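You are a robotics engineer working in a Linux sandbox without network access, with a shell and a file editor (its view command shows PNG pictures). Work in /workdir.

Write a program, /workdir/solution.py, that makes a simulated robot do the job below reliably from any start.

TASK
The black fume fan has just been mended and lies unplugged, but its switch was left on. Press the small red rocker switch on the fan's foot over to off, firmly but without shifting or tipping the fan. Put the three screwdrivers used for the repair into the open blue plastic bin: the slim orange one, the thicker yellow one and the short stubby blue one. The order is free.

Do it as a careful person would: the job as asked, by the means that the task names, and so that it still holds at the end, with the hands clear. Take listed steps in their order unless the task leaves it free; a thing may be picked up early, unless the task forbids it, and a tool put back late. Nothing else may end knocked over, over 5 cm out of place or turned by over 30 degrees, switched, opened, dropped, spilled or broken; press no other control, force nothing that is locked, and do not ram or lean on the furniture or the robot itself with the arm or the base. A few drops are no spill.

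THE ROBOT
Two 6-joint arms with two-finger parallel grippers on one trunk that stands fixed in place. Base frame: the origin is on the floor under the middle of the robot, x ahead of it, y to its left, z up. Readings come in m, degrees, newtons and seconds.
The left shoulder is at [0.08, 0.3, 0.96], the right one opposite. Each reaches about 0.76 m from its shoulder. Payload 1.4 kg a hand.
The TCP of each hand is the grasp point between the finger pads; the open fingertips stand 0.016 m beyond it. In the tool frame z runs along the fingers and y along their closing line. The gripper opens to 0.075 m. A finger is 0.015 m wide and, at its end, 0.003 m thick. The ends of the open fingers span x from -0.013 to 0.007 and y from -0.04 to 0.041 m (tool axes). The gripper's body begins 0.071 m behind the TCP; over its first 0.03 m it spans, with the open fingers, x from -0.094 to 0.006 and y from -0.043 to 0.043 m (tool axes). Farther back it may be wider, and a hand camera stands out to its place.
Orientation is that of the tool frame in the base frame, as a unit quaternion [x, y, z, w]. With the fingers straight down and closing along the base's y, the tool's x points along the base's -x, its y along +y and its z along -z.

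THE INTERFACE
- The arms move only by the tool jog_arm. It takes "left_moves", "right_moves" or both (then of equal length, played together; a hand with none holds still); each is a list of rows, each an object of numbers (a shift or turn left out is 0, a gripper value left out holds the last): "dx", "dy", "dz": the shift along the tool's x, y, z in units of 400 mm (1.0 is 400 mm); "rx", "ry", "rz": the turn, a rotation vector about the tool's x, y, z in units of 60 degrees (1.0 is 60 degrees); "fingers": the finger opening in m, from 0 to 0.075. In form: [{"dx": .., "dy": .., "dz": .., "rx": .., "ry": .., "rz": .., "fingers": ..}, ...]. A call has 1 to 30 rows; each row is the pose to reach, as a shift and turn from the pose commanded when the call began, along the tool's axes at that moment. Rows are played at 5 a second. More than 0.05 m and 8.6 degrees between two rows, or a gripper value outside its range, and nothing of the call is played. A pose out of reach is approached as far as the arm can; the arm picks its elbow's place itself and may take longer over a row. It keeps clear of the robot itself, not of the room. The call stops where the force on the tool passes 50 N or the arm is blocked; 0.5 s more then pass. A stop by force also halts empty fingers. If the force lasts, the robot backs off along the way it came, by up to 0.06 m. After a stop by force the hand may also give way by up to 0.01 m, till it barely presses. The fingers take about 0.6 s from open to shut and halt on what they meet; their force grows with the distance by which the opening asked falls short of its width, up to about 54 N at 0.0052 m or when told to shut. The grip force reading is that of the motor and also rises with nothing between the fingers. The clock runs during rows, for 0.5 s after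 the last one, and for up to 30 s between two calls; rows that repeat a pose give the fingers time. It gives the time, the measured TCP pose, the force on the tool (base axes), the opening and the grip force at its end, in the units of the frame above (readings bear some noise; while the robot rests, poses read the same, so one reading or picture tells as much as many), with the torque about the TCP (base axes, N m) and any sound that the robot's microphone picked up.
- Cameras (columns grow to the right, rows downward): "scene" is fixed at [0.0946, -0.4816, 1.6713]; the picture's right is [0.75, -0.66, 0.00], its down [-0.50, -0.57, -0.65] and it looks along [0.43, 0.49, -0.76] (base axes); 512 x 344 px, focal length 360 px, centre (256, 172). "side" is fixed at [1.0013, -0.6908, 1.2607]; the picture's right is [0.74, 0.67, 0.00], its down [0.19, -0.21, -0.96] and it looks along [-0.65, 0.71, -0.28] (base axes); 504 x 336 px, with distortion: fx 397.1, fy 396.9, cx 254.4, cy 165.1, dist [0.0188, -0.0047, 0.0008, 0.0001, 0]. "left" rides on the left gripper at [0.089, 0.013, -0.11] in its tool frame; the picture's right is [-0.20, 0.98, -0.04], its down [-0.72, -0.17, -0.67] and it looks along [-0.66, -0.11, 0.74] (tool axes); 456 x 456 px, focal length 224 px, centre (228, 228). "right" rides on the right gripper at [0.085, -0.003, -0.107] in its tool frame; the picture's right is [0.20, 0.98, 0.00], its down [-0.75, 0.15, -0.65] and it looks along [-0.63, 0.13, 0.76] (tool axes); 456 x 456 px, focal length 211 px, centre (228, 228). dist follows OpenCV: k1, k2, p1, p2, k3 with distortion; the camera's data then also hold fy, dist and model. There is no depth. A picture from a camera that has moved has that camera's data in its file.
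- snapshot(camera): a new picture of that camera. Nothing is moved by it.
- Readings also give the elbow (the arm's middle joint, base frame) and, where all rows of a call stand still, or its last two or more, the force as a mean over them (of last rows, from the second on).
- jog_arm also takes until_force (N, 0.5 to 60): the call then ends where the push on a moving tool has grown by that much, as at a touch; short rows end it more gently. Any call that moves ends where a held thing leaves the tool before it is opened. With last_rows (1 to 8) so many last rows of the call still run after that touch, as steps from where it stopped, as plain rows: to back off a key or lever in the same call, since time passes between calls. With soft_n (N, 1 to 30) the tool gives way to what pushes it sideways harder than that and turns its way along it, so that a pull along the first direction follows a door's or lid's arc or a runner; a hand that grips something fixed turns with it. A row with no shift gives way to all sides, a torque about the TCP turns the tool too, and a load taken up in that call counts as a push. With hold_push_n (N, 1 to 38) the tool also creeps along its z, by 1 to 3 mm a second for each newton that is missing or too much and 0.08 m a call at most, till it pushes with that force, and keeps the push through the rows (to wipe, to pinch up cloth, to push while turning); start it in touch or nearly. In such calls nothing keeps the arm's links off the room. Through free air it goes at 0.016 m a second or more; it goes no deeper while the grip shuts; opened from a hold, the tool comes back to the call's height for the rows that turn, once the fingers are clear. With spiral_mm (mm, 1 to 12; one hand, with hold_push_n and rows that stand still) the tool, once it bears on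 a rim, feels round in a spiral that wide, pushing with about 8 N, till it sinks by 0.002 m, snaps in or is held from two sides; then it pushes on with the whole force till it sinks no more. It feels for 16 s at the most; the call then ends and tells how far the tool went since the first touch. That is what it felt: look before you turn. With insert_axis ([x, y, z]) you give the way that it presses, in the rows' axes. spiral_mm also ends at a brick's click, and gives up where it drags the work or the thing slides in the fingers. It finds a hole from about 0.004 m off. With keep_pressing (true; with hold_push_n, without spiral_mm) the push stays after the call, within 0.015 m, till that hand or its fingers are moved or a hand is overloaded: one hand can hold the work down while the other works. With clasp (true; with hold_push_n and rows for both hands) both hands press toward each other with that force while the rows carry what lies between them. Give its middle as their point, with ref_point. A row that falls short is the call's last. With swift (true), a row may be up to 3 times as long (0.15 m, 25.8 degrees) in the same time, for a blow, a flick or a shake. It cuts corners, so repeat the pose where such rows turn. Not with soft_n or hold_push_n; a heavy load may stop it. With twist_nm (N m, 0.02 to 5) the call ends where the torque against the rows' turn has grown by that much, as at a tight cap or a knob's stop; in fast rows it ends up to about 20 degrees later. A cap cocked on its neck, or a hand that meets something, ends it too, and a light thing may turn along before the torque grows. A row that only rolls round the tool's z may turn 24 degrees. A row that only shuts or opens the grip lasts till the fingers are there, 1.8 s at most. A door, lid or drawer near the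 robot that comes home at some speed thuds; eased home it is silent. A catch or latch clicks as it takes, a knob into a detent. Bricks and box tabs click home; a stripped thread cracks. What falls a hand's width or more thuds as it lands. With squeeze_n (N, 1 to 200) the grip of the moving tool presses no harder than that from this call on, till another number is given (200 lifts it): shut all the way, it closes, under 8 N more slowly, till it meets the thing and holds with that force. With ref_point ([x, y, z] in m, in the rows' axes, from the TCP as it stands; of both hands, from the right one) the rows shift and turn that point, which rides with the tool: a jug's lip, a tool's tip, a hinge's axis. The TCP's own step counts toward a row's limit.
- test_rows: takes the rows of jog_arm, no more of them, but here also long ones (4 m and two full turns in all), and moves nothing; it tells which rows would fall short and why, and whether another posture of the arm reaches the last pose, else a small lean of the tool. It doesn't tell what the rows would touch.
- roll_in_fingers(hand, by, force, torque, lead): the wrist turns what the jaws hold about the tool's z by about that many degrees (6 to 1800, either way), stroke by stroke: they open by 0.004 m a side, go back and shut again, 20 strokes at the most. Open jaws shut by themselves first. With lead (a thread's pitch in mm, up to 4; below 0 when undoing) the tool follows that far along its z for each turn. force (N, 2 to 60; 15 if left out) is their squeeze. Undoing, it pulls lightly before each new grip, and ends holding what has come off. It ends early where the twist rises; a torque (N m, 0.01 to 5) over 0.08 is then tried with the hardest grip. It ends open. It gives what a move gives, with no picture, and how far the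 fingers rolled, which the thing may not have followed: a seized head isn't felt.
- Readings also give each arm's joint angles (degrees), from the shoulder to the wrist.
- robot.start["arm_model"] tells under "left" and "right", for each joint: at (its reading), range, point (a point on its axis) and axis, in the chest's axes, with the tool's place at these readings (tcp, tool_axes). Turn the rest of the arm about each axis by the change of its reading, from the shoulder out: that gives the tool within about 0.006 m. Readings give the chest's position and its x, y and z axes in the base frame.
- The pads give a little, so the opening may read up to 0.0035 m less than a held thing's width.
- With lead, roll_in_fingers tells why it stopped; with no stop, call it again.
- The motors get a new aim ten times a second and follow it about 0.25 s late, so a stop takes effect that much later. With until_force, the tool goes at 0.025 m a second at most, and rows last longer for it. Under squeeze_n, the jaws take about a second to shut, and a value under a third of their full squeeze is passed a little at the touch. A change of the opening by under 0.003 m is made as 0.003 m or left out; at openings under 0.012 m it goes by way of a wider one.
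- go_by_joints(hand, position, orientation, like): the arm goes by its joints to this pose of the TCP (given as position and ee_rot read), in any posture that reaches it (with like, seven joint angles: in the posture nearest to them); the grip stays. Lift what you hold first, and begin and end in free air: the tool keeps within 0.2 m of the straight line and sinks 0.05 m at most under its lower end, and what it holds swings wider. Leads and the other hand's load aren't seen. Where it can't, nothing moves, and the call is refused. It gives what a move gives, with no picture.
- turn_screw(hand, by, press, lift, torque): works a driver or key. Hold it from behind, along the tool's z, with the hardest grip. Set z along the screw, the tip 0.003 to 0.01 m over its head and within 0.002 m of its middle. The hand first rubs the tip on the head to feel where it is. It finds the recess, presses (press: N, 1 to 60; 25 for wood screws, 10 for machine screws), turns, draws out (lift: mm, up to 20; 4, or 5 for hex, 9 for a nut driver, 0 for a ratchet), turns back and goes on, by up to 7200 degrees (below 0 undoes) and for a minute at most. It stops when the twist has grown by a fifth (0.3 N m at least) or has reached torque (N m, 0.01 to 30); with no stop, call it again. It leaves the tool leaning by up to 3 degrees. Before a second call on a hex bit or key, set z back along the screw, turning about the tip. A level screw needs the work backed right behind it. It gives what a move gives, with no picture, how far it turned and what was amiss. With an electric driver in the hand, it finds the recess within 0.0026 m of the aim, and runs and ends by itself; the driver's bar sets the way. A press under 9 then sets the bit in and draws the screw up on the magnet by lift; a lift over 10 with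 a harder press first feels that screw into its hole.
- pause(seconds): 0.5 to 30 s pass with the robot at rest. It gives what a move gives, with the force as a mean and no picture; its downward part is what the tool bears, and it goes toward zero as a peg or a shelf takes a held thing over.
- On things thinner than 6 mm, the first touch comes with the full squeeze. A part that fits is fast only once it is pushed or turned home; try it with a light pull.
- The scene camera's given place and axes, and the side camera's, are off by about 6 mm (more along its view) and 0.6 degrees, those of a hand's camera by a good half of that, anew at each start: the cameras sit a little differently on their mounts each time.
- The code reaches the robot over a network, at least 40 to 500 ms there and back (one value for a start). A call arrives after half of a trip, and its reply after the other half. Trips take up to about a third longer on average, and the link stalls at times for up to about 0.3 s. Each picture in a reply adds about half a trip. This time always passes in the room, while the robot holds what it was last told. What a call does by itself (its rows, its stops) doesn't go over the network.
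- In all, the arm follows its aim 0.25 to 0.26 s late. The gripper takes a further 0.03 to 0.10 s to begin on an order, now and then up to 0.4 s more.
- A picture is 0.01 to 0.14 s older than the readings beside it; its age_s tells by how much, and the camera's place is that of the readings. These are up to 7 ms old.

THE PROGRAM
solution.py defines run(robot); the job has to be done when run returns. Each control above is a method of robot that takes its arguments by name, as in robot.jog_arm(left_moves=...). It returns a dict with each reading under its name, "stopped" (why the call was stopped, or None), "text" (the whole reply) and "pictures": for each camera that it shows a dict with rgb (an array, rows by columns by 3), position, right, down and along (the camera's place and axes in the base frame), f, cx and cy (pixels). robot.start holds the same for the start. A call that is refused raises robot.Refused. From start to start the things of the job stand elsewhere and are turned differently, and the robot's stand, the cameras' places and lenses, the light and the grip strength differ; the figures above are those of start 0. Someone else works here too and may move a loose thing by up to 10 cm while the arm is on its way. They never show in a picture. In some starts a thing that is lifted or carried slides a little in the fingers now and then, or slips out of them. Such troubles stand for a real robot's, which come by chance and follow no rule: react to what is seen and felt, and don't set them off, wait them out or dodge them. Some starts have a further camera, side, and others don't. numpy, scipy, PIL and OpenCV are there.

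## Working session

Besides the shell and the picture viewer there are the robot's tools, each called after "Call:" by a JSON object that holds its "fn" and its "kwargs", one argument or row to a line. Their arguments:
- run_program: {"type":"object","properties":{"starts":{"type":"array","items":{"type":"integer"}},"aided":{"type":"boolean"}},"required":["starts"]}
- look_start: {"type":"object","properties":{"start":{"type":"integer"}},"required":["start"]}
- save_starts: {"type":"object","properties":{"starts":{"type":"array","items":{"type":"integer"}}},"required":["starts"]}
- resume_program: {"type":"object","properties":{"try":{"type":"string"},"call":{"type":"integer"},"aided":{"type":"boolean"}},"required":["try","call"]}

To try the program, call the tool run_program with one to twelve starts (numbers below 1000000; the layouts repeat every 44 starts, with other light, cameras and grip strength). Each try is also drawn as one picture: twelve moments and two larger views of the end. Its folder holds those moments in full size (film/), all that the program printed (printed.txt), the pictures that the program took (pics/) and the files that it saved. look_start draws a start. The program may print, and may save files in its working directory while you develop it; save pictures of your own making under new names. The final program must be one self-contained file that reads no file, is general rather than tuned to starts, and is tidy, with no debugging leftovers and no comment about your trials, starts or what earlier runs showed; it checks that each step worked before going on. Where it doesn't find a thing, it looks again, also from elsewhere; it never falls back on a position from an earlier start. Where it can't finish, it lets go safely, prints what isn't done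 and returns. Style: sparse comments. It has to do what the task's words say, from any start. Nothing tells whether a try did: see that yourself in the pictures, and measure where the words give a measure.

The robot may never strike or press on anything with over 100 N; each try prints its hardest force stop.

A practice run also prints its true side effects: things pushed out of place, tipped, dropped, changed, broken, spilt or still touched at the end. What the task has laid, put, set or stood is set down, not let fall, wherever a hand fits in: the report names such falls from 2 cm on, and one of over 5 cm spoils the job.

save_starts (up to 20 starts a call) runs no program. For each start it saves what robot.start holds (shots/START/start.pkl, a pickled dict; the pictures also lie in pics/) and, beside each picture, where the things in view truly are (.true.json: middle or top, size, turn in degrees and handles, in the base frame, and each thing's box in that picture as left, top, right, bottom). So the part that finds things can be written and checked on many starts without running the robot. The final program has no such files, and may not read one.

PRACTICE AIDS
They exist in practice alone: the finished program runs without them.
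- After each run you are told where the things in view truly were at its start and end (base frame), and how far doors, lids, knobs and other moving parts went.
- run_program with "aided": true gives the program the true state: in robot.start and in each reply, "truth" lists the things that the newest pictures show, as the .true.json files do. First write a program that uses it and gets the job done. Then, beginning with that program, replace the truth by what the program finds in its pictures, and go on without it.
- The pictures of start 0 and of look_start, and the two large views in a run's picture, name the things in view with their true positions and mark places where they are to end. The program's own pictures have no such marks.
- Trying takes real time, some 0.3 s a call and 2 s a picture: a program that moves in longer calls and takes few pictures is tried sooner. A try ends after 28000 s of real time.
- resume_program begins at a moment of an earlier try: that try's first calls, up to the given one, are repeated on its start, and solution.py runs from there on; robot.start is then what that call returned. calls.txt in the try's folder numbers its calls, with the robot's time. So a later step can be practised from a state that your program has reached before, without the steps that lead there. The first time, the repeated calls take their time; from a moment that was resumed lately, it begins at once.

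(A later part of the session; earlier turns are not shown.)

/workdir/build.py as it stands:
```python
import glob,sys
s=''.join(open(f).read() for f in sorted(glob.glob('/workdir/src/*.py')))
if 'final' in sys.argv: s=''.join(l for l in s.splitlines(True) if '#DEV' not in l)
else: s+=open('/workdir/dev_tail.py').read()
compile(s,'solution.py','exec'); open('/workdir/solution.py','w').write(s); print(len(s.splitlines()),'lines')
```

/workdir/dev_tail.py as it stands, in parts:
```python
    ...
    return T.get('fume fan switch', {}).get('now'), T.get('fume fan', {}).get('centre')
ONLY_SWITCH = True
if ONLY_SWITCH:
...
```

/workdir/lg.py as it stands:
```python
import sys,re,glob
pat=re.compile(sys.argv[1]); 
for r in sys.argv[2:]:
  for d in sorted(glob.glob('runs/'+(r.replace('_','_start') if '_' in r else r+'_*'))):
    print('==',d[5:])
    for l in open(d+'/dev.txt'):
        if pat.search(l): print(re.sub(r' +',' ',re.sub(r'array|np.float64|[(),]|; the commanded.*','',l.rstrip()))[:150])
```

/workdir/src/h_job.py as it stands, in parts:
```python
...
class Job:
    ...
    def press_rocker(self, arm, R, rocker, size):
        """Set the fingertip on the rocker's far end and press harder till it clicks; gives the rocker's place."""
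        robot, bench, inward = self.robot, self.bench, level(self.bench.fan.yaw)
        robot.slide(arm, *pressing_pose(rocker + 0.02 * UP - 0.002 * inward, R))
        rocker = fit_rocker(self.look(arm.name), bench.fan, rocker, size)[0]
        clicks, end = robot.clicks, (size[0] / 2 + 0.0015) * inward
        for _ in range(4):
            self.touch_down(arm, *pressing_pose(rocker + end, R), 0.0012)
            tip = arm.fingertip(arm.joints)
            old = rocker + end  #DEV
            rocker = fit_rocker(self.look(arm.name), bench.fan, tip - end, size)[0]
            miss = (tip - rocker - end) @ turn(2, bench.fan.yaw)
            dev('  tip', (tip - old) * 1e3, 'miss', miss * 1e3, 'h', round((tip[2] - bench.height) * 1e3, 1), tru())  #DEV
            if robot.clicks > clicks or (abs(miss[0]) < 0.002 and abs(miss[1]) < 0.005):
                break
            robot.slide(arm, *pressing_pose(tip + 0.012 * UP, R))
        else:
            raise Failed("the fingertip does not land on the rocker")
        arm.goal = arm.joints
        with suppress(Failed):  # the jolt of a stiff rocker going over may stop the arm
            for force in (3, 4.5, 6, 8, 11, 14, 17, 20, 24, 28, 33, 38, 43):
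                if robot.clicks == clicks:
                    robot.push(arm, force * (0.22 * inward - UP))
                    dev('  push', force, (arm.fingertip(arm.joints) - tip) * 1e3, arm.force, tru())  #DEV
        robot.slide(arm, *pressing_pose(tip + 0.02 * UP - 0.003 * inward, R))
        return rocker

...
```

Call:
{"fn": "run_program", "kwargs": {
  "starts": [76,81,18,7,22,57,63,100,32,20],
  "aided": true
}}

```text
start 76: the program ran to its end; ended at 89 s after 53 calls; force stops 1, the hardest at 50 N; side effects: none; picture: runs/029_start76/film.png
truly, at the start (base frame, m): fume fan middle [0.594, 0.179, 0.865], turned -94.0 degrees; flat screwdriver middle [0.706, 0.01, 0.799], turned 84.0 degrees; knob bin middle [0.508, -0.362, 0.845], turned 29.0 degrees; stubby screwdriver middle [0.451, 0.063, 0.807], turned -100.0 degrees; cross-head screwdriver middle [0.64, -0.127, 0.805], turned -4.0 degrees; barrel knob middle [0.476, -0.368, 0.801], turned -49.0 degrees; dome knob middle [0.498, -0.348, 0.804], turned -2.0 degrees; skirted knob middle [0.491, -0.398, 0.801], turned 170.0 degrees; fan rotor middle [0.594, 0.179, 0.872], turned to 0.0 degrees (shut 0.0, open 360.0); skirted knob middle [0.53, -0.332, 0.801], turned 45.0 degrees; barrel knob middle [0.519, -0.38, 0.801], turned -143.0 degrees; dome knob middle [0.505, -0.43, 0.804], turned 29.0 degrees; dome knob middle [0.549, -0.372, 0.804], turned -96.0 degrees; fume fan cord middle [0.653, 0.244, 0.837]; fume fan plug middle [0.659, 0.288, 0.811], turned -94.0 degrees; skirted knob middle [0.542, -0.417, 0.801], turned 76.0 degrees
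truly, at the end (base frame, m): fume fan switch middle [0.556, 0.136, 0.817], turned to -12.0 degrees (shut -12.0, open 12.0); fume fan middle [0.593, 0.179, 0.865], turned -94.0 degrees; flat screwdriver middle [0.706, 0.01, 0.799], turned 84.0 degrees; knob bin middle [0.508, -0.362, 0.845], turned 29.0 degrees; stubby screwdriver middle [0.451, 0.063, 0.807], turned -100.0 degrees; cross-head screwdriver middle [0.64, -0.127, 0.805], turned -4.0 degrees; barrel knob middle [0.476, -0.368, 0.801], turned -49.0 degrees; dome knob middle [0.498, -0.348, 0.804], turned -2.0 degrees; skirted knob middle [0.491, -0.398, 0.801], turned 170.0 degrees; dome knob middle [0.505, -0.43, 0.804], turned 29.0 degrees; barrel knob middle [0.519, -0.38, 0.801], turned -143.0 degrees; skirted knob middle [0.53, -0.332, 0.801], turned 45.0 degrees; dome knob middle [0.549, -0.372, 0.804], turned -96.0 degrees; skirted knob middle [0.542, -0.417, 0.801], turned 76.0 degrees; barrel knob middle [0.568, -0.407, 0.801], turned 123.0 degrees; fan rotor middle [0.593, 0.179, 0.872], turned to -0.1 degrees (shut 0.0, open 360.0)
truly, parts that move: fan rotor turns from 0 (shut) to 360 (open) degrees: 0 at the start, -0.1 to 0 on the way, -0.1 at the end; fume fan switch turns from -12 (shut) to 12 (open) degrees: 12 at the start, -12 to 12 on the way, -12 at the end

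start 81: the program ran to its end; ended at 81 s after 47 calls; force stops 0; side effects: none; picture: runs/029_start81/film.png
truly, at the start (base frame, m): fume fan switch middle [0.597, 0.127, 0.841], turned to 12.0 degrees (shut -12.0, open 12.0); fume fan middle [0.617, 0.183, 0.89], turned -73.0 degrees; flat screwdriver middle [0.696, 0.023, 0.821], turned -28.0 degrees; knob bin middle [0.577, -0.375, 0.873], turned 165.0 degrees; stubby screwdriver middle [0.541, 0.045, 0.829], turned 94.0 degrees; cross-head screwdriver middle [0.657, -0.101, 0.828], turned -2.0 degrees; dome knob middle [0.553, -0.338, 0.828], turned 40.0 degrees; skirted knob middle [0.539, -0.382, 0.824], turned -179.0 degrees; barrel knob middle [0.564, -0.298, 0.824], turned -101.0 degrees; barrel knob middle [0.582, -0.354, 0.824], turned -7.0 degrees; skirted knob middle [0.591, -0.309, 0.824], turned -148.0 degrees; dome knob middle [0.575, -0.392, 0.828], turned 134.0 degrees; fan rotor middle [0.617, 0.183, 0.897], turned to -0.0 degrees (shut 0.0, open 360.0); fume fan plug middle [0.658, 0.295, 0.835], turned -92.0 degrees; fume fan cord middle [0.666, 0.243, 0.858]; red test lead middle [0.793, -0.197, 0.857]
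truly, at the end (base frame, m): fume fan switch middle [0.598, 0.128, 0.841], turned to -12.0 degrees (shut -12.0, open 12.0); fume fan middle [0.617, 0.183, 0.89], turned -73.0 degrees; flat screwdriver middle [0.696, 0.023, 0.821], turned -28.0 degrees; knob bin middle [0.577, -0.375, 0.873], turned 165.0 degrees; stubby screwdriver middle [0.541, 0.045, 0.829], turned 94.0 degrees; cross-head screwdriver middle [0.657, -0.101, 0.828], turned -2.0 degrees; skirted knob middle [0.539, -0.382, 0.824], turned -179.0 degrees; dome knob middle [0.553, -0.338, 0.828], turned 40.0 degrees; barrel knob middle [0.564, -0.298, 0.824], turned -101.0 degrees; dome knob middle [0.575, -0.392, 0.828], turned 134.0 degrees; barrel knob middle [0.582, -0.354, 0.824], turned -7.0 degrees; skirted knob middle [0.591, -0.309, 0.824], turned -148.0 degrees; fan rotor middle [0.617, 0.183, 0.897], turned to 0.0 degrees (shut 0.0, open 360.0)
truly, parts that move: fume fan switch turns from -12 (shut) to 12 (open) degrees: 12 at the start, -12 to 12 on the way, -12 at the end; fan rotor turns from 0 (shut) to 360 (open) degrees: -0 at the start, -0 to -0 on the way, 0 at the end

start 18: the program ran to its end; ended at 104 s after 57 calls; force stops 0; side effects: none; picture: runs/029_start18/film.png
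truly, at the start (base frame, m): fume fan middle [0.562, 0.202, 0.825], turned -94.0 degrees; flat screwdriver middle [0.705, 0.051, 0.761], turned -9.0 degrees; knob bin middle [0.503, -0.375, 0.808], turned 77.0 degrees; stubby screwdriver middle [0.558, 0.081, 0.77], turned 163.0 degrees; cross-head screwdriver middle [0.615, -0.123, 0.764], turned -3.0 degrees; skirted knob middle [0.494, -0.337, 0.764], turned 93.0 degrees; dome knob middle [0.485, -0.373, 0.766], turned 46.0 degrees; barrel knob middle [0.486, -0.405, 0.763], turned -1.0 degrees; dome knob middle [0.541, -0.35, 0.766], turned -48.0 degrees; barrel knob middle [0.526, -0.379, 0.763], turned -95.0 degrees; fan rotor middle [0.562, 0.202, 0.832], turned to -0.0 degrees (shut 0.0, open 360.0); skirted knob middle [0.521, -0.415, 0.764], turned -142.0 degrees; skirted knob middle [0.573, -0.387, 0.764], turned 124.0 degrees; barrel knob middle [0.584, -0.36, 0.763], turned 171.0 degrees; dome knob middle [0.558, -0.426, 0.766], turned 77.0 degrees; fume fan plug middle [0.627, 0.305, 0.775], turned -93.0 degrees
truly, at the end (base frame, m): fume fan switch middle [0.526, 0.155, 0.779], turned to 12.0 degrees (shut -12.0, open 12.0); fume fan middle [0.562, 0.202, 0.825], turned -94.0 degrees; flat screwdriver middle [0.705, 0.051, 0.761], turned -9.0 degrees; knob bin middle [0.503, -0.375, 0.808], turned 77.0 degrees; stubby screwdriver middle [0.558, 0.081, 0.77], turned 163.0 degrees; cross-head screwdriver middle [0.615, -0.123, 0.764], turned -3.0 degrees; dome knob middle [0.485, -0.373, 0.766], turned 46.0 degrees; barrel knob middle [0.486, -0.405, 0.763], turned -1.0 degrees; skirted knob middle [0.494, -0.337, 0.764], turned 93.0 degrees; fan rotor middle [0.562, 0.202, 0.832], turned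 to -0.0 degrees (shut 0.0, open 360.0); barrel knob middle [0.526, -0.379, 0.763], turned -95.0 degrees; skirted knob middle [0.521, -0.415, 0.764], turned -142.0 degrees; dome knob middle [0.541, -0.35, 0.766], turned -48.0 degrees; dome knob middle [0.558, -0.426, 0.766], turned 77.0 degrees
truly, parts that move: fan rotor turns from 0 (shut) to 360 (open) degrees: -0 at the start, -0 to -0 on the way, -0 at the end; fume fan switch turns from -12 (shut) to 12 (open) degrees: 12 at the start, 11 to 12 on the way, 12 at the end

start 7: the program ran to its end; ended at 86 s after 45 calls; force stops 0; side effects: none; picture: runs/029_start7/film.png
truly, at the start (base frame, m): fume fan switch middle [0.52, 0.135, 0.78], turned to 12.0 degrees (shut -12.0, open 12.0); fume fan middle [0.557, 0.179, 0.828], turned -92.0 degrees; flat screwdriver middle [0.616, 0.011, 0.76], turned 5.0 degrees; knob bin middle [0.51, -0.401, 0.808], turned -101.0 degrees; stubby screwdriver middle [0.472, -0.004, 0.769], turned -155.0 degrees; cross-head screwdriver middle [0.601, -0.092, 0.766], turned 3.0 degrees; dome knob middle [0.452, -0.351, 0.765], turned -101.0 degrees; skirted knob middle [0.438, -0.391, 0.763], turned -54.0 degrees; skirted knob middle [0.49, -0.361, 0.763], turned 40.0 degrees; barrel knob middle [0.428, -0.419, 0.763], turned -7.0 degrees; barrel knob middle [0.486, -0.397, 0.763], turned 87.0 degrees; dome knob middle [0.472, -0.428, 0.765], turned 134.0 degrees; barrel knob middle [0.526, -0.37, 0.763], turned -179.0 degrees; fume fan plug middle [0.557, 0.313, 0.77], turned -83.0 degrees; dome knob middle [0.529, -0.402, 0.765], turned -132.0 degrees; fan rotor middle [0.557, 0.179, 0.835], turned to 0.1 degrees (shut 0.0, open 360.0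)
truly, at the end (base frame, m): fume fan switch middle [0.521, 0.135, 0.78], turned to -12.0 degrees (shut -12.0, open 12.0); fume fan middle [0.557, 0.18, 0.828], turned -92.0 degrees; flat screwdriver middle [0.616, 0.011, 0.76], turned 5.0 degrees; knob bin middle [0.51, -0.401, 0.808], turned -101.0 degrees; stubby screwdriver middle [0.472, -0.004, 0.769], turned -155.0 degrees; cross-head screwdriver middle [0.601, -0.092, 0.766], turned 3.0 degrees; skirted knob middle [0.438, -0.391, 0.763], turned -54.0 degrees; dome knob middle [0.452, -0.351, 0.765], turned -101.0 degrees; dome knob middle [0.472, -0.428, 0.765], turned 134.0 degrees; barrel knob middle [0.486, -0.397, 0.763], turned 87.0 degrees; skirted knob middle [0.49, -0.361, 0.763], turned 40.0 degrees; barrel knob middle [0.526, -0.37, 0.763], turned -179.0 degrees; dome knob middle [0.529, -0.402, 0.765], turned -132.0 degrees; skirted knob middle [0.52, -0.439, 0.763], turned -85.0 degrees; fan rotor middle [0.557, 0.18, 0.835], turned to 0.2 degrees (shut 0.0, open 360.0); fume fan plug middle [0.557, 0.313, 0.77], turned -83.0 degrees
truly, parts that move: fume fan switch turns from -12 (shut) to 12 (open) degrees: 12 at the start, -12 to 12 on the way, -12 at the end; fan rotor turns from 0 (shut) to 360 (open) degrees: 0.1 at the start, 0.1 to 0.2 on the way, 0.2 at the end

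start 22: the program ran to its end; ended at 67 s after 42 calls; force stops 0; side effects: none; picture: runs/029_start22/film.png
truly, at the start (base frame, m): fume fan switch middle [0.51, 0.13, 0.767], turned to 12.0 degrees (shut -12.0, open 12.0); fume fan middle [0.547, 0.172, 0.813], turned -95.0 degrees; flat screwdriver middle [0.463, -0.004, 0.748], turned 110.0 degrees; knob bin middle [0.492, -0.356, 0.795], turned 55.0 degrees; stubby screwdriver middle [0.573, -0.048, 0.757], turned 32.0 degrees; cross-head screwdriver middle [0.619, -0.116, 0.754], turned -3.0 degrees; dome knob middle [0.477, -0.347, 0.754], turned 24.0 degrees; skirted knob middle [0.498, -0.319, 0.752], turned 71.0 degrees; barrel knob middle [0.466, -0.376, 0.751], turned -23.0 degrees; barrel knob middle [0.51, -0.368, 0.751], turned -117.0 degrees; skirted knob middle [0.493, -0.397, 0.752], turned -164.0 degrees; dome knob middle [0.534, -0.347, 0.754], turned -70.0 degrees; dome knob middle [0.522, -0.42, 0.754], turned 55.0 degrees; skirted knob middle [0.549, -0.391, 0.752], turned 102.0 degrees; barrel knob middle [0.568, -0.371, 0.751], turned 149.0 degrees; fume fan cord middle [0.631, 0.259, 0.783]
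truly, at the end (base frame, m): fume fan switch middle [0.51, 0.13, 0.767], turned to -12.0 degrees (shut -12.0, open 12.0); fume fan middle [0.547, 0.172, 0.813], turned -95.0 degrees; flat screwdriver middle [0.463, -0.004, 0.748], turned 110.0 degrees; knob bin middle [0.492, -0.356, 0.795], turned 55.0 degrees; stubby screwdriver middle [0.573, -0.048, 0.757], turned 32.0 degrees; cross-head screwdriver middle [0.619, -0.116, 0.754], turned -3.0 degrees; barrel knob middle [0.466, -0.376, 0.751], turned -23.0 degrees; dome knob middle [0.477, -0.347, 0.754], turned 24.0 degrees; skirted knob middle [0.498, -0.319, 0.752], turned 71.0 degrees; barrel knob middle [0.51, -0.368, 0.751], turned -117.0 degrees; dome knob middle [0.534, -0.347, 0.754], turned -70.0 degrees; fan rotor middle [0.547, 0.172, 0.819], turned to -0.1 degrees (shut 0.0, open 360.0); skirted knob middle [0.549, -0.391, 0.752], turned 102.0 degrees
truly, parts that move: fume fan switch turns from -12 (shut) to 12 (open) degrees: 12 at the start, -12 to 12 on the way, -12 at the end; fan rotor turns from 0 (shut) to 360 (open) degrees: -0.1 at the start, -0.1 to -0.1 on the way, -0.1 at the end

start 57: the program ran to its end; ended at 70 s after 42 calls; force stops 0; side effects: none; picture: runs/029_start57/film.png
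truly, at the start (base frame, m): fume fan switch middle [0.607, 0.051, 0.858], turned to 12.0 degrees (shut -12.0, open 12.0); fume fan middle [0.648, 0.096, 0.908], turned -96.0 degrees; flat screwdriver middle [0.518, -0.06, 0.838], turned 167.0 degrees; knob bin middle [0.498, -0.376, 0.891], turned -24.0 degrees; stubby screwdriver middle [0.504, 0.017, 0.846], turned -132.0 degrees; cross-head screwdriver middle [0.638, -0.197, 0.845], turned -6.0 degrees; skirted knob middle [0.457, -0.385, 0.841], turned 117.0 degrees; barrel knob middle [0.472, -0.354, 0.841], turned -102.0 degrees; dome knob middle [0.439, -0.418, 0.843], turned -24.0 degrees; dome knob middle [0.503, -0.359, 0.843], turned -55.0 degrees; barrel knob middle [0.49, -0.397, 0.841], turned 164.0 degrees; skirted knob middle [0.474, -0.44, 0.841], turned 23.0 degrees; fume fan plug middle [0.679, 0.219, 0.852], turned -96.0 degrees; fume fan cord middle [0.687, 0.168, 0.878]; fan rotor middle [0.648, 0.096, 0.915], turned to -0.0 degrees (shut 0.0, open 360.0); black test lead middle [0.743, -0.279, 0.858]
truly, at the end (base frame, m): fume fan switch middle [0.608, 0.051, 0.858], turned to -12.0 degrees (shut -12.0, open 12.0); fume fan middle [0.648, 0.096, 0.908], turned -96.0 degrees; flat screwdriver middle [0.518, -0.06, 0.838], turned 167.0 degrees; knob bin middle [0.498, -0.376, 0.891], turned -24.0 degrees; stubby screwdriver middle [0.504, 0.017, 0.846], turned -132.0 degrees; cross-head screwdriver middle [0.638, -0.197, 0.845], turned -6.0 degrees; dome knob middle [0.439, -0.418, 0.843], turned -24.0 degrees; skirted knob middle [0.457, -0.385, 0.841], turned 117.0 degrees; barrel knob middle [0.472, -0.354, 0.841], turned -102.0 degrees; skirted knob middle [0.474, -0.44, 0.841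], turned 23.0 degrees; barrel knob middle [0.49, -0.397, 0.841], turned 164.0 degrees; dome knob middle [0.503, -0.359, 0.843], turned -55.0 degrees
truly, parts that move: fume fan switch turns from -12 (shut) to 12 (open) degrees: 12 at the start, -12 to 12 on the way, -12 at the end; fan rotor turns from 0 (shut) to 360 (open) degrees: -0 at the start, -0 to -0 on the way, 0 at the end

start 63: the program ran to its end; ended at 66 s after 42 calls; force stops 1, the hardest at 50 N; side effects: none; picture: runs/029_start63/film.png
truly, at the start (base frame, m): fume fan switch middle [0.571, 0.101, 0.798], turned to 12.0 degrees (shut -12.0, open 12.0); fume fan middle [0.606, 0.15, 0.845], turned -93.0 degrees; flat screwdriver middle [0.648, -0.004, 0.78], turned -16.0 degrees; knob bin middle [0.499, -0.363, 0.829], turned 78.0 degrees; stubby screwdriver middle [0.482, 0.082, 0.788], turned 128.0 degrees; cross-head screwdriver middle [0.62, -0.154, 0.783], turned -3.0 degrees; dome knob middle [0.481, -0.361, 0.786], turned 47.0 degrees; skirted knob middle [0.49, -0.325, 0.783], turned 94.0 degrees; fume fan plug middle [0.624, 0.25, 0.795], turned -94.0 degrees; barrel knob middle [0.52, -0.367, 0.783], turned -94.0 degrees; dome knob middle [0.535, -0.336, 0.786], turned -47.0 degrees; fan rotor middle [0.606, 0.15, 0.851], turned to 0.0 degrees (shut 0.0, open 360.0); fume fan cord middle [0.643, 0.214, 0.829]; skirted knob middle [0.566, -0.373, 0.783], turned 125.0 degrees; barrel knob middle [0.576, -0.345, 0.783], turned 172.0 degrees; spare pickup middle [0.806, 0.219, 0.782], turned -135.0 degrees
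truly, at the end (base frame, m): fume fan switch middle [0.578, 0.099, 0.798], turned to -12.0 degrees (shut -12.0, open 12.0); fume fan middle [0.61, 0.15, 0.845], turned -89.0 degrees; flat screwdriver middle [0.648, -0.004, 0.78], turned -16.0 degrees; knob bin middle [0.499, -0.363, 0.829], turned 78.0 degrees; stubby screwdriver middle [0.482, 0.082, 0.788], turned 128.0 degrees; cross-head screwdriver middle [0.62, -0.154, 0.783], turned -3.0 degrees; dome knob middle [0.481, -0.361, 0.786], turned 47.0 degrees; barrel knob middle [0.482, -0.394, 0.783], turned 0.0 degrees; skirted knob middle [0.49, -0.325, 0.783], turned 94.0 degrees; barrel knob middle [0.52, -0.367, 0.783], turned -94.0 degrees; skirted knob middle [0.516, -0.402, 0.783], turned -141.0 degrees; dome knob middle [0.535, -0.336, 0.786], turned -47.0 degrees; dome knob middle [0.551, -0.413, 0.786], turned 78.0 degrees; skirted knob middle [0.566, -0.373, 0.783], turned 125.0 degrees; barrel knob middle [0.576, -0.345, 0.783], turned 172.0 degrees
truly, parts that move: fume fan switch turns from -12 (shut) to 12 (open) degrees: 12 at the start, -12 to 12 on the way, -12 at the end; fan rotor turns from 0 (shut) to 360 (open) degrees: 0 at the start, 0 to 0.3 on the way, 0.3 at the end

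start 100: the program ran to its end; ended at 66 s after 41 calls; force stops 0; side effects: none; picture: runs/029_start100/film.png
truly, at the start (base frame, m): fume fan switch middle [0.619, 0.214, 0.914], turned to 12.0 degrees (shut -12.0, open 12.0); fume fan middle [0.643, 0.27, 0.964], turned -76.0 degrees; flat screwdriver middle [0.716, 0.132, 0.894], turned 22.0 degrees; knob bin middle [0.555, -0.25, 0.948], turned -169.0 degrees; stubby screwdriver middle [0.51, 0.138, 0.903], turned 31.0 degrees; cross-head screwdriver middle [0.677, 0.017, 0.903], turned 3.0 degrees; barrel knob middle [0.549, -0.226, 0.897], turned 19.0 degrees; dome knob middle [0.56, -0.268, 0.901], turned 160.0 degrees; barrel knob middle [0.59, -0.254, 0.897], turned 113.0 degrees; skirted knob middle [0.585, -0.216, 0.898], turned -28.0 degrees; fume fan cord middle [0.645, 0.346, 0.938]; fan rotor middle [0.643, 0.27, 0.97], turned to -0.0 degrees (shut 0.0, open 360.0); fume fan plug middle [0.623, 0.456, 0.908], turned -65.0 degrees
truly, at the end (base frame, m): fume fan switch middle [0.62, 0.215, 0.914], turned to -12.0 degrees (shut -12.0, open 12.0); fume fan middle [0.643, 0.27, 0.964], turned -76.0 degrees; flat screwdriver middle [0.716, 0.132, 0.894], turned 22.0 degrees; knob bin middle [0.555, -0.25, 0.948], turned -169.0 degrees; stubby screwdriver middle [0.51, 0.138, 0.903], turned 31.0 degrees; cross-head screwdriver middle [0.677, 0.017, 0.903], turned 3.0 degrees; dome knob middle [0.56, -0.268, 0.901], turned 160.0 degrees; barrel knob middle [0.549, -0.226, 0.897], turned 19.0 degrees; barrel knob middle [0.59, -0.254, 0.897], turned 113.0 degrees; skirted knob middle [0.585, -0.216, 0.898], turned -28.0 degrees; fan rotor middle [0.643, 0.27,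 0.97], turned to 0.0 degrees (shut 0.0, open 360.0); fume fan cord middle [0.645, 0.346, 0.938]; fume fan plug middle [0.623, 0.456, 0.908], turned -65.0 degrees
truly, parts that move: fume fan switch turns from -12 (shut) to 12 (open) degrees: 12 at the start, -12 to 12 on the way, -12 at the end; fan rotor turns from 0 (shut) to 360 (open) degrees: -0 at the start, -0 to -0 on the way, 0 at the end

start 32: the program ran to its end; ended at 74 s after 42 calls; force stops 0; side effects: none; picture: runs/029_start32/film.png
truly, at the start (base frame, m): fume fan switch middle [0.556, 0.135, 0.817], turned to 12.0 degrees (shut -12.0, open 12.0); fume fan middle [0.594, 0.179, 0.865], turned -94.0 degrees; flat screwdriver middle [0.705, 0.01, 0.799], turned 84.0 degrees; knob bin middle [0.508, -0.362, 0.845], turned 29.0 degrees; stubby screwdriver middle [0.451, 0.063, 0.807], turned -100.0 degrees; cross-head screwdriver middle [0.64, -0.127, 0.805], turned -4.0 degrees; barrel knob middle [0.476, -0.368, 0.801], turned -49.0 degrees; dome knob middle [0.498, -0.348, 0.804], turned -2.0 degrees; skirted knob middle [0.491, -0.398, 0.801], turned 170.0 degrees; fan rotor middle [0.594, 0.179, 0.872], turned to 0.0 degrees (shut 0.0, open 360.0); skirted knob middle [0.53, -0.332, 0.801], turned 45.0 degrees; barrel knob middle [0.519, -0.38, 0.801], turned -143.0 degrees; dome knob middle [0.505, -0.43, 0.804], turned 29.0 degrees; dome knob middle [0.549, -0.372, 0.804], turned -96.0 degrees; fume fan cord middle [0.653, 0.244, 0.837]; fume fan plug middle [0.659, 0.288, 0.811], turned -94.0 degrees
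truly, at the end (base frame, m): fume fan switch middle [0.557, 0.135, 0.817], turned to -12.0 degrees (shut -12.0, open 12.0); fume fan middle [0.594, 0.179, 0.865], turned -94.0 degrees; flat screwdriver middle [0.705, 0.01, 0.799], turned 84.0 degrees; knob bin middle [0.508, -0.362, 0.845], turned 29.0 degrees; stubby screwdriver middle [0.451, 0.063, 0.807], turned -100.0 degrees; cross-head screwdriver middle [0.64, -0.127, 0.805], turned -4.0 degrees; barrel knob middle [0.476, -0.368, 0.801], turned -49.0 degrees; dome knob middle [0.498, -0.348, 0.804], turned -2.0 degrees; skirted knob middle [0.491, -0.398, 0.801], turned 170.0 degrees; dome knob middle [0.505, -0.43, 0.804], turned 29.0 degrees; barrel knob middle [0.519, -0.38, 0.801], turned -143.0 degrees; skirted knob middle [0.53, -0.332, 0.801], turned 45.0 degrees; dome knob middle [0.549, -0.372, 0.804], turned -96.0 degrees; skirted knob middle [0.542, -0.417, 0.801], turned 76.0 degrees; barrel knob middle [0.568, -0.407, 0.801], turned 123.0 degrees; fan rotor middle [0.594, 0.179, 0.872], turned to -0.0 degrees (shut 0.0, open 360.0)
truly, parts that move: fume fan switch turns from -12 (shut) to 12 (open) degrees: 12 at the start, -12 to 12 on the way, -12 at the end; fan rotor turns from 0 (shut) to 360 (open) degrees: 0 at the start, 0 to 0 on the way, -0 at the end

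start 20: the program ran to its end; ended at 86 s after 50 calls; force stops 0; side effects: none; picture: runs/029_start20/film.png
truly, at the start (base frame, m): fume fan switch middle [0.584, 0.171, 0.889], turned to 12.0 degrees (shut -12.0, open 12.0); fume fan middle [0.618, 0.217, 0.938], turned -89.0 degrees; flat screwdriver middle [0.546, 0.01, 0.87], turned 1.0 degrees; knob bin middle [0.504, -0.304, 0.923], turned 166.0 degrees; stubby screwdriver middle [0.521, 0.113, 0.88], turned 71.0 degrees; cross-head screwdriver middle [0.648, -0.084, 0.877], turned 0.0 degrees; barrel knob middle [0.532, -0.321, 0.874], turned 88.0 degrees; skirted knob middle [0.543, -0.286, 0.875], turned -53.0 degrees; fan rotor middle [0.618, 0.217, 0.944], turned to 0.0 degrees (shut 0.0, open 360.0); dome knob middle [0.555, -0.248, 0.877], turned 166.0 degrees; fume fan plug middle [0.642, 0.359, 0.882], turned -106.0 degrees; fume fan cord middle [0.671, 0.292, 0.923]; roll of copper tape middle [0.78, 0.162, 0.888], turned -118.0 degrees; spare pickup middle [0.823, 0.284, 0.872], turned -57.0 degrees
truly, at the end (base frame, m): fume fan switch middle [0.584, 0.171, 0.889], turned to -12.0 degrees (shut -12.0, open 12.0); fume fan middle [0.618, 0.217, 0.938], turned -89.0 degrees; flat screwdriver middle [0.546, 0.01, 0.87], turned 1.0 degrees; knob bin middle [0.504, -0.304, 0.923], turned 166.0 degrees; stubby screwdriver middle [0.502, 0.157, 0.88], turned 66.0 degrees; cross-head screwdriver middle [0.648, -0.084, 0.877], turned 0.0 degrees; barrel knob middle [0.532, -0.321, 0.874], turned 88.0 degrees; skirted knob middle [0.543, -0.286, 0.875], turned -53.0 degrees; dome knob middle [0.555, -0.248, 0.877], turned 166.0 degrees; fan rotor middle [0.618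, 0.217, 0.944], turned to 0.0 degrees (shut 0.0, open 360.0); fume fan plug middle [0.642, 0.359, 0.882], turned -106.0 degrees; fume fan cord middle [0.671, 0.292, 0.923]
truly, parts that move: fume fan switch turns from -12 (shut) to 12 (open) degrees: 12 at the start, -12 to 12 on the way, -12 at the end; fan rotor turns from 0 (shut) to 360 (open) degrees: 0 at the start, 0 to 0 on the way, 0 at the end
```

```bash
cd /workdir && python lg.py 'press|rocker|tip |push|click|touch|stopp|FAIL' 029_63 029_18 029_76 | cut -c1-150
```

```text
== 029_start63
[19] press left 0.1 37
[22] rocker 10 [16.2 10.5 3. ] 0 12.0 [0.606 0.15 0.845]
[29] touch 0.002 [-0.9 -1. 3.6] [-1.6 0.3 3.6]
[30] touch 0.007 [ 0.6 -0.7 8.8] [-6. 2.7 3.8]
[31] tip [ 0.6 -0.7 1.8] miss [ 1.5 -3.1 0. ] h 32.8 11.7 [0.606 0.15 0.845]
[32] push 3 [-0.3 -0.5 -0.4] [-2.2 -0.1 3.7] 11.7 [0.606 0.15 0.845]
[33] push 4.5 [-0.6 -0.9 -1. ] [-0.9 -1.1 5.2] 11.3 [0.606 0.15 0.845]
[34] push 6 [-0.9 -1.1 -1.5] [-1.7 0.3 5.4] 11.4 [0.606 0.15 0.845]
[35] push 8 [-1.4 -1.3 -2.4] [-1.7 1.3 7.7] 11.5 [0.606 0.15 0.845]
[36] push 11 [-1.2 -1.5 -3.6] [-1.7 -0.7 9.6] 11.0 [0.606 0.15 0.845]
[37] push 14 [-1.8 -1.5 -4.7] [ 0.2 -2.7 12.3] 11.0 [0.606 0.15 0.845]
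[38] !! stopped stopped in row 4 left hand: the force on the tool passed its limit at 50 N the readings are from after the stop
[38] !! heard click
[41] rocker -15 [16.1 10.4 3. ] 1 -12.0 [0.61 0.15 0.845]
== 029_start18
[19] press left 0.0 36
[22] rocker 14 [15.6 9.6 3. ] 0 12.0 [0.562 0.202 0.825]
[26] touch 0.002 [-1.4 1.1 1.2] [-3.1 0.4 4. ]
[27] touch 0.007 [-1.4 0.9 6. ] [-6.4 1.9 6.2]
[28] tip [-1.4 0.9 -1. ] miss [-1.6 -0.4 0. ] h 30.0 11.8 [0.562 0.202 0.825]
[29] push 3 [-0.4 -0.2 -0.2] [ 1. -0.1 3.6] 11.8 [0.562 0.202 0.825]
[30] push 4.5 [-0.5 -0.2 -0.8] [-1.3 -0.4 4.6] 11.8 [0.562 0.202 0.825]
[31] push 6 [-0.8 -0.5 -1.4] [-0.4 -1.4 6. ] 11.8 [0.562 0.202 0.825]
[32] push 8 [-1.2 -0.3 -2. ] [-2. 2. 6.7] 11.8 [0.562 0.202 0.825]
[33] push 11 [-1.3 -0.4 -3. ] [-1.1 -0.4 9.8] 11.7 [0.562 0.202 0.825]
[34] push 14 [-2.2 -0.3 -4.3] [-3. 0.1 11.9] 11.6 [0.562 0.202 0.825]
[35] push 17 [-2.8 0. -5.5] [-3. 0.6 15.1] 11.6 [0.562 0.202 0.825]
[36] push 20 [-3.4 0.2 -6.5] [-2.1 -0.3 18.1] 11.4 [0.562 0.202 0.825]
[37] push 24 [-4. 0.2 -8.1] [-3.4 0. 21.3] 11.3 [0.562 0.202 0.825]
[38] push 28 [ -6.1 1.3 -11.1] [-4.1 -0.1 23.8] 11.2 [0.562 0.202 0.825]
[39] push 33 [ -8.5 2.2 -16.9] [-3.4 -0.3 26.6] 11.1 [0.562 0.202 0.825]
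[40] push 38 [ -8.9 1.9 -18.4] [-3.1 -0.7 31. ] 11.0 [0.562 0.202 0.825]
[41] !! stopped stopped in row 5 left hand: the arm was blocked hand on something outside
[44] rocker 13 [15.6 9.7 3. ] 0 12.0 [0.562 0.202 0.825]
[44] FAILED the rocker did not go over
== 029_start76
[19] press left 0.0 36
[22] rocker 16 [16. 8.9 3. ] 0 12.0 [0.594 0.179 0.865]
[28] touch 0.002 [-0.7 -0.3 2.9] [-2.4 0.5 3.3]
[29] touch 0.007 [ 3.5 -1.3 10.1] [-3.9 1.8 3.2]
[30] tip [ 3.5 -1.3 3.1] miss [ 5.5 -3.6 0. ] h 34.1 12.0 [0.594 0.179 0.865]
[34] touch 0.002 [-0.5 -0.2 1.2] [-0.5 0.5 2.2]
[35] touch 0.007 [ 0. -0.1 4.1] [ 0.2 -1.3 4.2]
[36] touch 0.012 [ 0.1 -0. 8.8] [-1.3 -0.6 6. ]
[37] tip [ 0.1 -0. -3.2] miss [-1.5 1.6 0. ] h 30.8 11.7 [0.594 0.179 0.865]
[38] push 3 [-0.7 -0.7 0.2] [-0.2 0.1 3.4] 11.9 [0.594 0.179 0.865]
[39] push 4.5 [-0.7 -0.5 -0.2] [-2.1 0.8 4.6] 11.8 [0.594 0.179 0.865]
[40] push 6 [-0.8 -0.5 -0.7] [-2.2 0.6 5.5] 11.8 [0.594 0.179 0.865]
[41] push 8 [-1.1 -0.4 -1.3] [-1. -1. 8.4] 11.7 [0.594 0.179 0.865]
[42] push 11 [-1.5 -0.4 -2.1] [-2.2 -0.3 11.1] 11.6 [0.594 0.179 0.865]
[43] push 14 [-1.9 -0.7 -2.8] [-3. 0.6 13.4] 11.5 [0.594 0.179 0.865]
[44] push 17 [-2.9 -0. -3.7] [-4.4 0.9 16.3] 11.3 [0.594 0.179 0.865]
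[45] push 20 [-3.6 0.1 -4.7] [-4.8 0.9 18.7] 11.1 [0.594 0.179 0.865]
[46] push 24 [-4.8 0.4 -6.1] [-4.9 1.2 22.9] 10.9 [0.594 0.179 0.865]
[47] push 28 [ -7.7 1.6 -12.6] [-2.5 -1.4 24.4] 10.9 [0.594 0.179 0.865]
[48] push 33 [ -8.7 1.8 -14.2] [-5.5 -0.1 31. ] 10.6 [0.594 0.179 0.865]
[49] !! stopped stopped in row 4 left hand: the force on the tool passed its limit at 50 N the readings are from after the stop
[49] !! heard click
[52] rocker -11 [16. 8.8 3. ] 1 -12.0 [0.593 0.179 0.865]
```

```bash
cd /workdir && cat t13.py; sed -n 1,30p src/a_geometry.py; sed -n 80,104p src/d_world.py; sed -n 117,165p src/e_find.py
```

```text
from dev import *
ims=[]
for run in sys.argv[1:]:
  for l in looks(run.replace('_','_start'),lambda l:'switch' in l['tag'] and 'look_round' not in l['tag']):
    v=l['view']; B=l['bench']; t=l['T'].get('fume fan switch'); f=l['T'].get('fume fan')
    if not v.arm: continue
    print(l['n'],'est',B.switch*1e3,round(B.height*1e3),dg(B.fan.yaw),'tip',(v.tcp+v.tool@(0.003,0,.016))*1e3,t and {k:t[k] for k in t if k not in('name','box')},f and (f['centre'],f['yaw']+90,f['size'],f['foot_top_z']))
    ims.append(crop(v,B.switch+.008*UP,.04,370))
show(ims,min(4,len(ims)))
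"""Switch the fume fan off and put the three screwdrivers into the blue bin."""
import copy
from contextlib import suppress
from dataclasses import dataclass, field
from functools import partial
from itertools import combinations, product
from operator import itemgetter

import cv2
import numpy as np
from scipy import ndimage
from scipy.interpolate import interp1d
from scipy.optimize import least_squares
from scipy.spatial.transform import Rotation as Rot

rad = np.radians
rng = np.random.default_rng(0)
UP = np.array([0.0, 0.0, 1.0])


class Failed(Exception):
    """A step could not be carried out."""


TROUBLES = Failed, ValueError  # a fit raises the latter when a picture gives it nothing to go by


# ---------------------------------------------------------------- geometry

def norm(v):
    sets = list(sets) or [(np.empty((0, 3)), np.empty(0))]
    return np.concatenate([s[0] for s in sets], -2), np.concatenate([s[1] for s in sets])


def fan_parts(fan):
    body = Box(fan.foot + 0.07 * fan.size[..., :1] * level(fan.yaw), fan.yaw, fan.size * (0.54, 0.86, 1))
    return [Box(fan.foot, fan.yaw, fan.size * (1, 1, 0.13)), body]


@dataclass
class Bench:
    """The x axes of bin and fan point to the low front wall and into the grille; the bin's content is in its frame."""
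    height: float  # as the cameras see it from above
    bin: Box
    fan: Box
    switch: np.ndarray
    felt: float = None  # the height as the working hand finds it
    wall: float = 0.003
    extent: np.ndarray = None
    bare: np.ndarray = None
    clutter: np.ndarray = None
    knobs: np.ndarray = None
    lying: dict = field(default_factory=dict)
    stowed: dict = field(default_factory=dict)



def red_patch(view, guess, within):
    """The pixels of the largest red patch near a point."""
    reach = within * view.f / max((guess - view.eye) @ view.axes[:, 2], 0.02)
    near = cv2.circle(np.zeros_like(view.hidden), np.rint(view.project(guess)).astype(int).tolist(), int(reach), 1, -1)
    redness = (view.rgb[..., 0].astype(float) - view.rgb[..., 1]) * view.colours["red"] * near
    if redness.max() < 25:
        return None
    return blobs(redness > 0.4 * redness.max())[0]


def find_switch(views, guess, within):
    patches = [(view, red_patch(view, guess, within)) for view in views if view.shows(guess[None])[0]]
    lines = [(view.eye, view.rays(patch.mean(0))) for view, patch in patches if patch is not None]
    if len(lines) < 2:
        return None
    eyes, rays = map(np.array, zip(*lines))
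    return least_squares(lambda p: np.r_[np.cross(p - eyes, rays).ravel(), 0.1 * (p - guess)], guess,
                         loss="soft_l1", f_scale=0.002).x


def fit_rocker(view, fan, guess, size=None):
    """The middle of the rocker's top, taken to be as high as the guess, its tilt (above 0: on) and its size."""
    patch = red_patch(view, guess, 0.033)
    if patch is None or len(patch) < 40:
        raise Failed("the switch is not where it was")
    usual, leeway = ((0.0165, 0.0095, 0.003), (0.005, 0.003, 0.0005)) if size is None else (size, 0.0002)
    ways = level(np.arange(24) * np.pi / 12)[:, :2].T
    seen = (patch @ ways).max(0) - 1.5

    def misfit(x):
        corners = carried(vector(*x[:2], guess[2]), turn(2, fan.yaw) @ turn(1, -x[2]),
                          grid((-0.5, 0.5), (-0.5, 0.5), (-1, 0)) * x[3:])
        extent = view.project(corners) @ ways
        excess = extent.max(0) - seen
        return np.r_[excess * ((excess < 0) | view.shows(corners)[extent.argmax(0)]), (x[3:] - usual) / leeway]

    start = np.r_[view.at_height(patch.mean(0), guess[2])[:2], 0, usual]
    x = least_squares(misfit, start, x_scale=(1, 1, 100, 1, 1, 1)).x
    return vector(*x[:2], guess[2]), x[2], x[3:]


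# Test marks round a handle's outline: the slice, the angle from the shaft's way, and the gap to the outline.
MARKS = np.vstack([grid(range(7), rad([-90, 90]), (-0.006, -0.002, 0.002, 0.006)),
                   grid([0], rad([145, 180, 215]), (-0.008, -0.003, 0.003, 0.01)),
                   grid([6], rad([-35, 35]), (-0.003, 0.003, 0.01))])
```

```bash
cd /workdir && sed -i 's/force \* (0.22 \* inward - UP)/force * (0.4 * inward - UP)/' src/h_job.py && sed -n 34,43p runs/029_start63/calls.txt && cat > solution.py <<'EOF'
def run(robot):
    s = robot.start
    print(s["text"][:900])
    print([(t["name"], t.get("centre"), t.get("yaw"), t.get("now")) for t in s.get("truth") or [] if "fume fan" in t["name"]])
    for cam in ("left", "scene"):
        r = robot.snapshot(camera=cam)
        print([(t["name"], t.get("centre"), t.get("yaw"), t.get("now")) for t in r.get("truth") or [] if "fume fan" in t["name"]])
    raise SystemError("probe only")
EOF
```

```text
34 52.5 s jog_arm
35 53.9 s jog_arm
36 55.3 s jog_arm
37 56.6 s jog_arm
38 57.9 s jog_arm
39 59.5 s jog_arm
40 61.5 s jog_arm
41 61.6 s snapshot
42 66.3 s jog_arm
```

Call:
{"fn": "resume_program", "kwargs": {
  "try": "029_start63",
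  "call": 38,
  "aided": true
}}

```text
start 63: the program crashed; ended at 58 s after 2 calls; force stops 1, the hardest at 50 N; side effects: fan switch is still touched; picture: runs/030_start63/film.png
truly, at the start (base frame, m): fume fan switch middle [0.571, 0.101, 0.798], turned to 12.0 degrees (shut -12.0, open 12.0); fume fan middle [0.606, 0.15, 0.845], turned -93.0 degrees; flat screwdriver middle [0.648, -0.004, 0.78], turned -16.0 degrees; knob bin middle [0.499, -0.363, 0.829], turned 78.0 degrees; stubby screwdriver middle [0.482, 0.082, 0.788], turned 128.0 degrees; cross-head screwdriver middle [0.62, -0.154, 0.783], turned -3.0 degrees; dome knob middle [0.481, -0.361, 0.786], turned 47.0 degrees; skirted knob middle [0.49, -0.325, 0.783], turned 94.0 degrees; fume fan plug middle [0.624, 0.25, 0.795], turned -94.0 degrees; barrel knob middle [0.52, -0.367, 0.783], turned -94.0 degrees; dome knob middle [0.535, -0.336, 0.786], turned -47.0 degrees; fan rotor middle [0.606, 0.15, 0.851], turned to 0.0 degrees (shut 0.0, open 360.0); fume fan cord middle [0.643, 0.214, 0.829]; skirted knob middle [0.566, -0.373, 0.783], turned 125.0 degrees; barrel knob middle [0.576, -0.345, 0.783], turned 172.0 degrees; spare pickup middle [0.806, 0.219, 0.782], turned -135.0 degrees
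truly, at the end (base frame, m): fume fan switch middle [0.578, 0.099, 0.798], turned to -12.0 degrees (shut -12.0, open 12.0); fume fan middle [0.61, 0.15, 0.845], turned -89.0 degrees; flat screwdriver middle [0.648, -0.004, 0.78], turned -16.0 degrees; knob bin middle [0.499, -0.363, 0.829], turned 78.0 degrees; stubby screwdriver middle [0.482, 0.082, 0.788], turned 128.0 degrees; cross-head screwdriver middle [0.62, -0.154, 0.783], turned -3.0 degrees; fan rotor middle [0.61, 0.15, 0.851], turned to 0.3 degrees (shut 0.0, open 360.0); fume fan cord middle [0.643, 0.216, 0.829]; fume fan plug middle [0.624, 0.25, 0.795], turned -94.0 degrees; roll of copper tape middle [0.755, 0.071, 0.795], turned -40.0 degrees; spare pickup middle [0.806, 0.219, 0.782], turned -135.0 degrees; preamp battery middle [0.84, 0.114, 0.782], turned -152.0 degrees; black test probe middle [0.857, -0.007, 0.778], turned 13.0 degrees; red test probe middle [0.83, -0.08, 0.778], turned 8.0 degrees; black test lead middle [0.729, -0.202, 0.8]; red test lead middle [0.753, -0.223, 0.814]
truly, parts that move: fume fan switch turns from -12 (shut) to 12 (open) degrees: 12 at the start, -12 to 12 on the way, -12 at the end; fan rotor turns from 0 (shut) to 360 (open) degrees: 0 at the start, 0 to 0.3 on the way, 0.3 at the end
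clock: 57.9
left_position: [0.5707, 0.0926, 0.8215]
left_ee_rot: [0.673, 0.65, 0.219, 0.276]
left_ft_force: [0.7, -0.3, 2.5]
left_torque: [0.07, 0.04, 0.01]
left_grip_width: 0.0
left_gripper_force: 0.1
left_joint angles: [30.6, 45.2, 0.0, 92.0, 4.0, 104.9, -66.7]
left_elbow: [0.238, 0.1941, 1.1458]
right_position: [0.268, -0.3592, 1.0896]
right_ee_rot: [0.001, 0.979, 0.002, 0.205]
right_ft_force: [-0.1, 1.0, -0.2]
right_torque: [0.02, 0.02, 0.01]
right_grip_width: 0.0
right_gripper_force: 39.3
right_joint angles: [-18.3, -17.8, 0.0, 94.0, 81.3, 82.5, -16.7]
right_elbow: [0.003, -0.2809, 1.2111]
left joints allow a turn about the tool's z of: [50.0, -190.0]
chest position: [-0.0001, -0.0001, 0.96]
chest axes: [[1.0, 0.0, 0.0001], [0.0, 1.0, 0.0], [-0.0001, 0.0, 1.0]]
heard: click
stops so far: 1, the hardest at 50 N
stopped in row 4 (left hand): the force on the tool passed its limit at 5
[('fume fan switch', [0.578, 0.099, 0.798], None, -12.0), ('fume fan', [0.61, 0.15, 0.845], -89.0, None), ('fume fan cord', [0.643, 0.216, 0.829], None, None), ('fume fan plug', [0.624, 0.25, 0.795], -94.0, None)]
[('fume fan switch', [0.578, 0.099, 0.798], None, -12.0), ('fume fan', [0.61, 0.15, 0.845], -89.0, None), ('fume fan cord', [0.643, 0.216, 0.829], None, None), ('fume fan plug', [0.624, 0.25, 0.795], -94.0, None)]
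[('fume fan switch', [0.578, 0.099, 0.798], None, -12.0), ('fume fan', [0.61, 0.15, 0.845], -89.0, None), ('fume fan cord', [0.643, 0.216, 0.829], None, None), ('fume fan plug', [0.624, 0.25, 0.795], -94.0, None)]
Traceback (most recent call last):
  File "solution.py", line 8, in run
    raise SystemError("probe only")
SystemError: probe only
```

```bash
cd /workdir && ls runs/030_start63/pics runs/029_start63/pics | grep left.png; python - <<'EOF'
import cv2,glob,numpy as np
a=sorted(glob.glob('runs/029_start63/pics/*left.png'))[-2]; b=sorted(glob.glob('runs/030_start63/pics/*left.png'))[-1]
print(a,b)
ims=[cv2.resize(cv2.imread(f)[100:340,100:340],None,fx=3,fy=3,interpolation=cv2.INTER_CUBIC) for f in (a,b)]
cv2.imwrite('v/a.png',(255*(np.hstack(ims)/255.)**.7).astype('uint8'))
EOF
```

```text
000_left.png
002_left.png
007_left.png
011_left.png
013_left.png
016_left.png
026_left.png
029_left.png
037_left.png
049_left.png
048_left.png
runs/029_start63/pics/037_left.png runs/030_start63/pics/048_left.png
```

View /workdir/v/a.png

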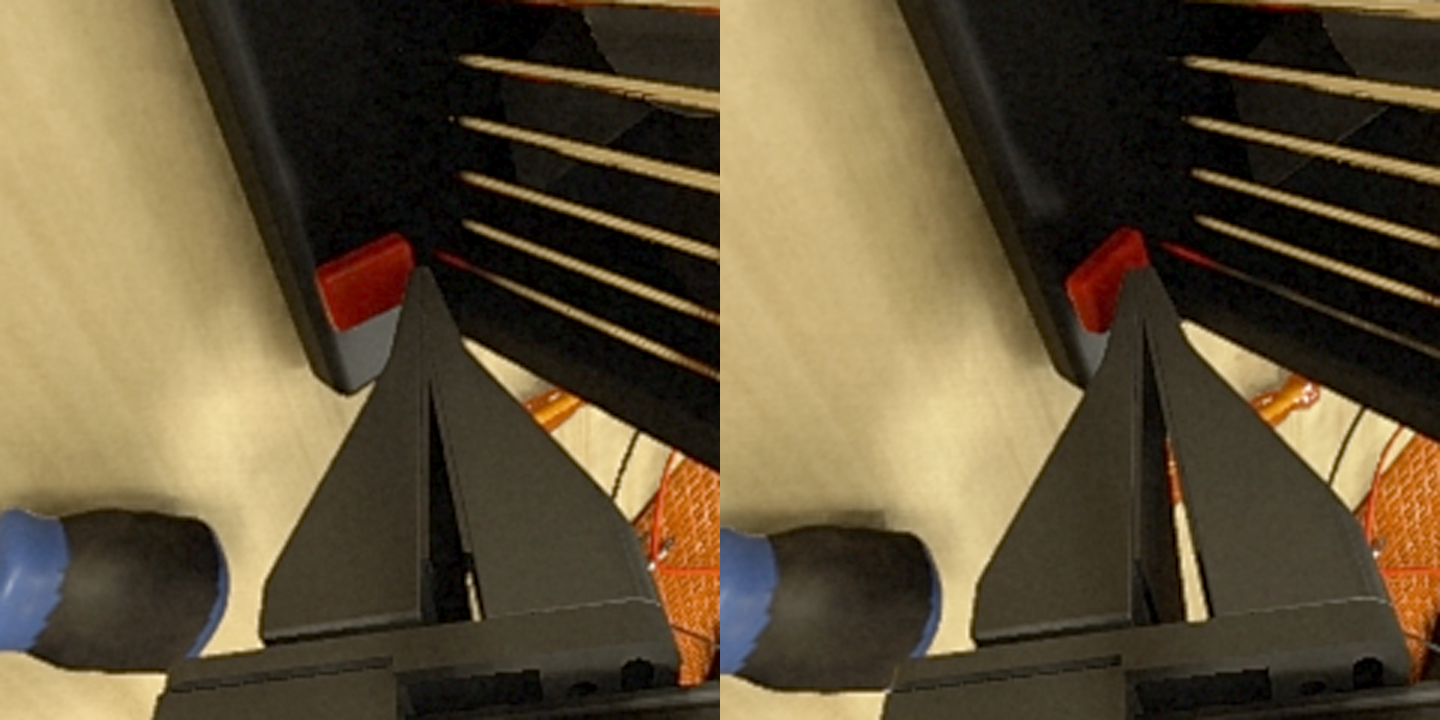

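```bash
cd /workdir && sed -i 's/^ONLY_SWITCH = True/ONLY_SWITCH = False/' dev_tail.py && grep -n "inward - UP" src/h_job.py && python build.py final && python unused.py; awk 'length>120' solution.py; grep -nE "dev\(|dbg|DEV|tru\(|open\(|pickle|truth" solution.py; grep -n "#" solution.py | cut -c1-150; cp solution.py final_031.py
```

```text
198:                    robot.push(arm, force * (0.4 * inward - UP))
1714 lines
name foot 100
name collar 440
name grip 441
name butt 460
name bin 518
name wall 522
name pivot 945
name RANGES 949
name across 1002
name drop 1006
name RANGES 1008
name RANGES 1049
undefined {'refusal'}
25:TROUBLES = Failed, ValueError  # a fit raises the latter when a picture gives it nothing to go by
28:# ---------------------------------------------------------------- geometry
142:        self.errors = np.zeros(7)  # offsets of the six joints, and the hand's droop at the wrist
209:# ---------------------------------------------------------------- the hand's shape
222:# ---------------------------------------------------------------- pictures
331:# ---------------------------------------------------------------- calibration from the survey pictures
428:# ---------------------------------------------------------------- what is on the bench
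517:    height: float  # as the cameras see it from above
521:    felt: float = None  # the height as the working hand finds it
586:# ---------------------------------------------------------------- finding things
742:# Test marks round a handle's outline: the slice, the angle from the shaft's way, and the gap to the outline.
755:    def stretched(v, factor):  # along the axis, so that the handle's slices become spheres
890:# ---------------------------------------------------------------- planning
1176:# ---------------------------------------------------------------- the robot
1178:PLAY = rad([0.2, 0.5, 0.45, 0.45, 0.35, 0.3])  # by which friction leaves each joint short of its aim
1179:STIFFNESS = np.array([80, 80, 80, 10, 10, 10])  # N m a radian
1335:# ---------------------------------------------------------------- the job
1354:    # -- getting about
1380:    # -- looking
1476:    # -- the switch
1517:        with suppress(Failed):  # the jolt of a stiff rocker going over may stop the arm
1534:    # -- the screwdrivers
1556:            stilt = (opening / 2 - kind.radius) * abs(R[2, 1])  # a leaning hand stands higher while it is open
1672:    # -- the whole
```

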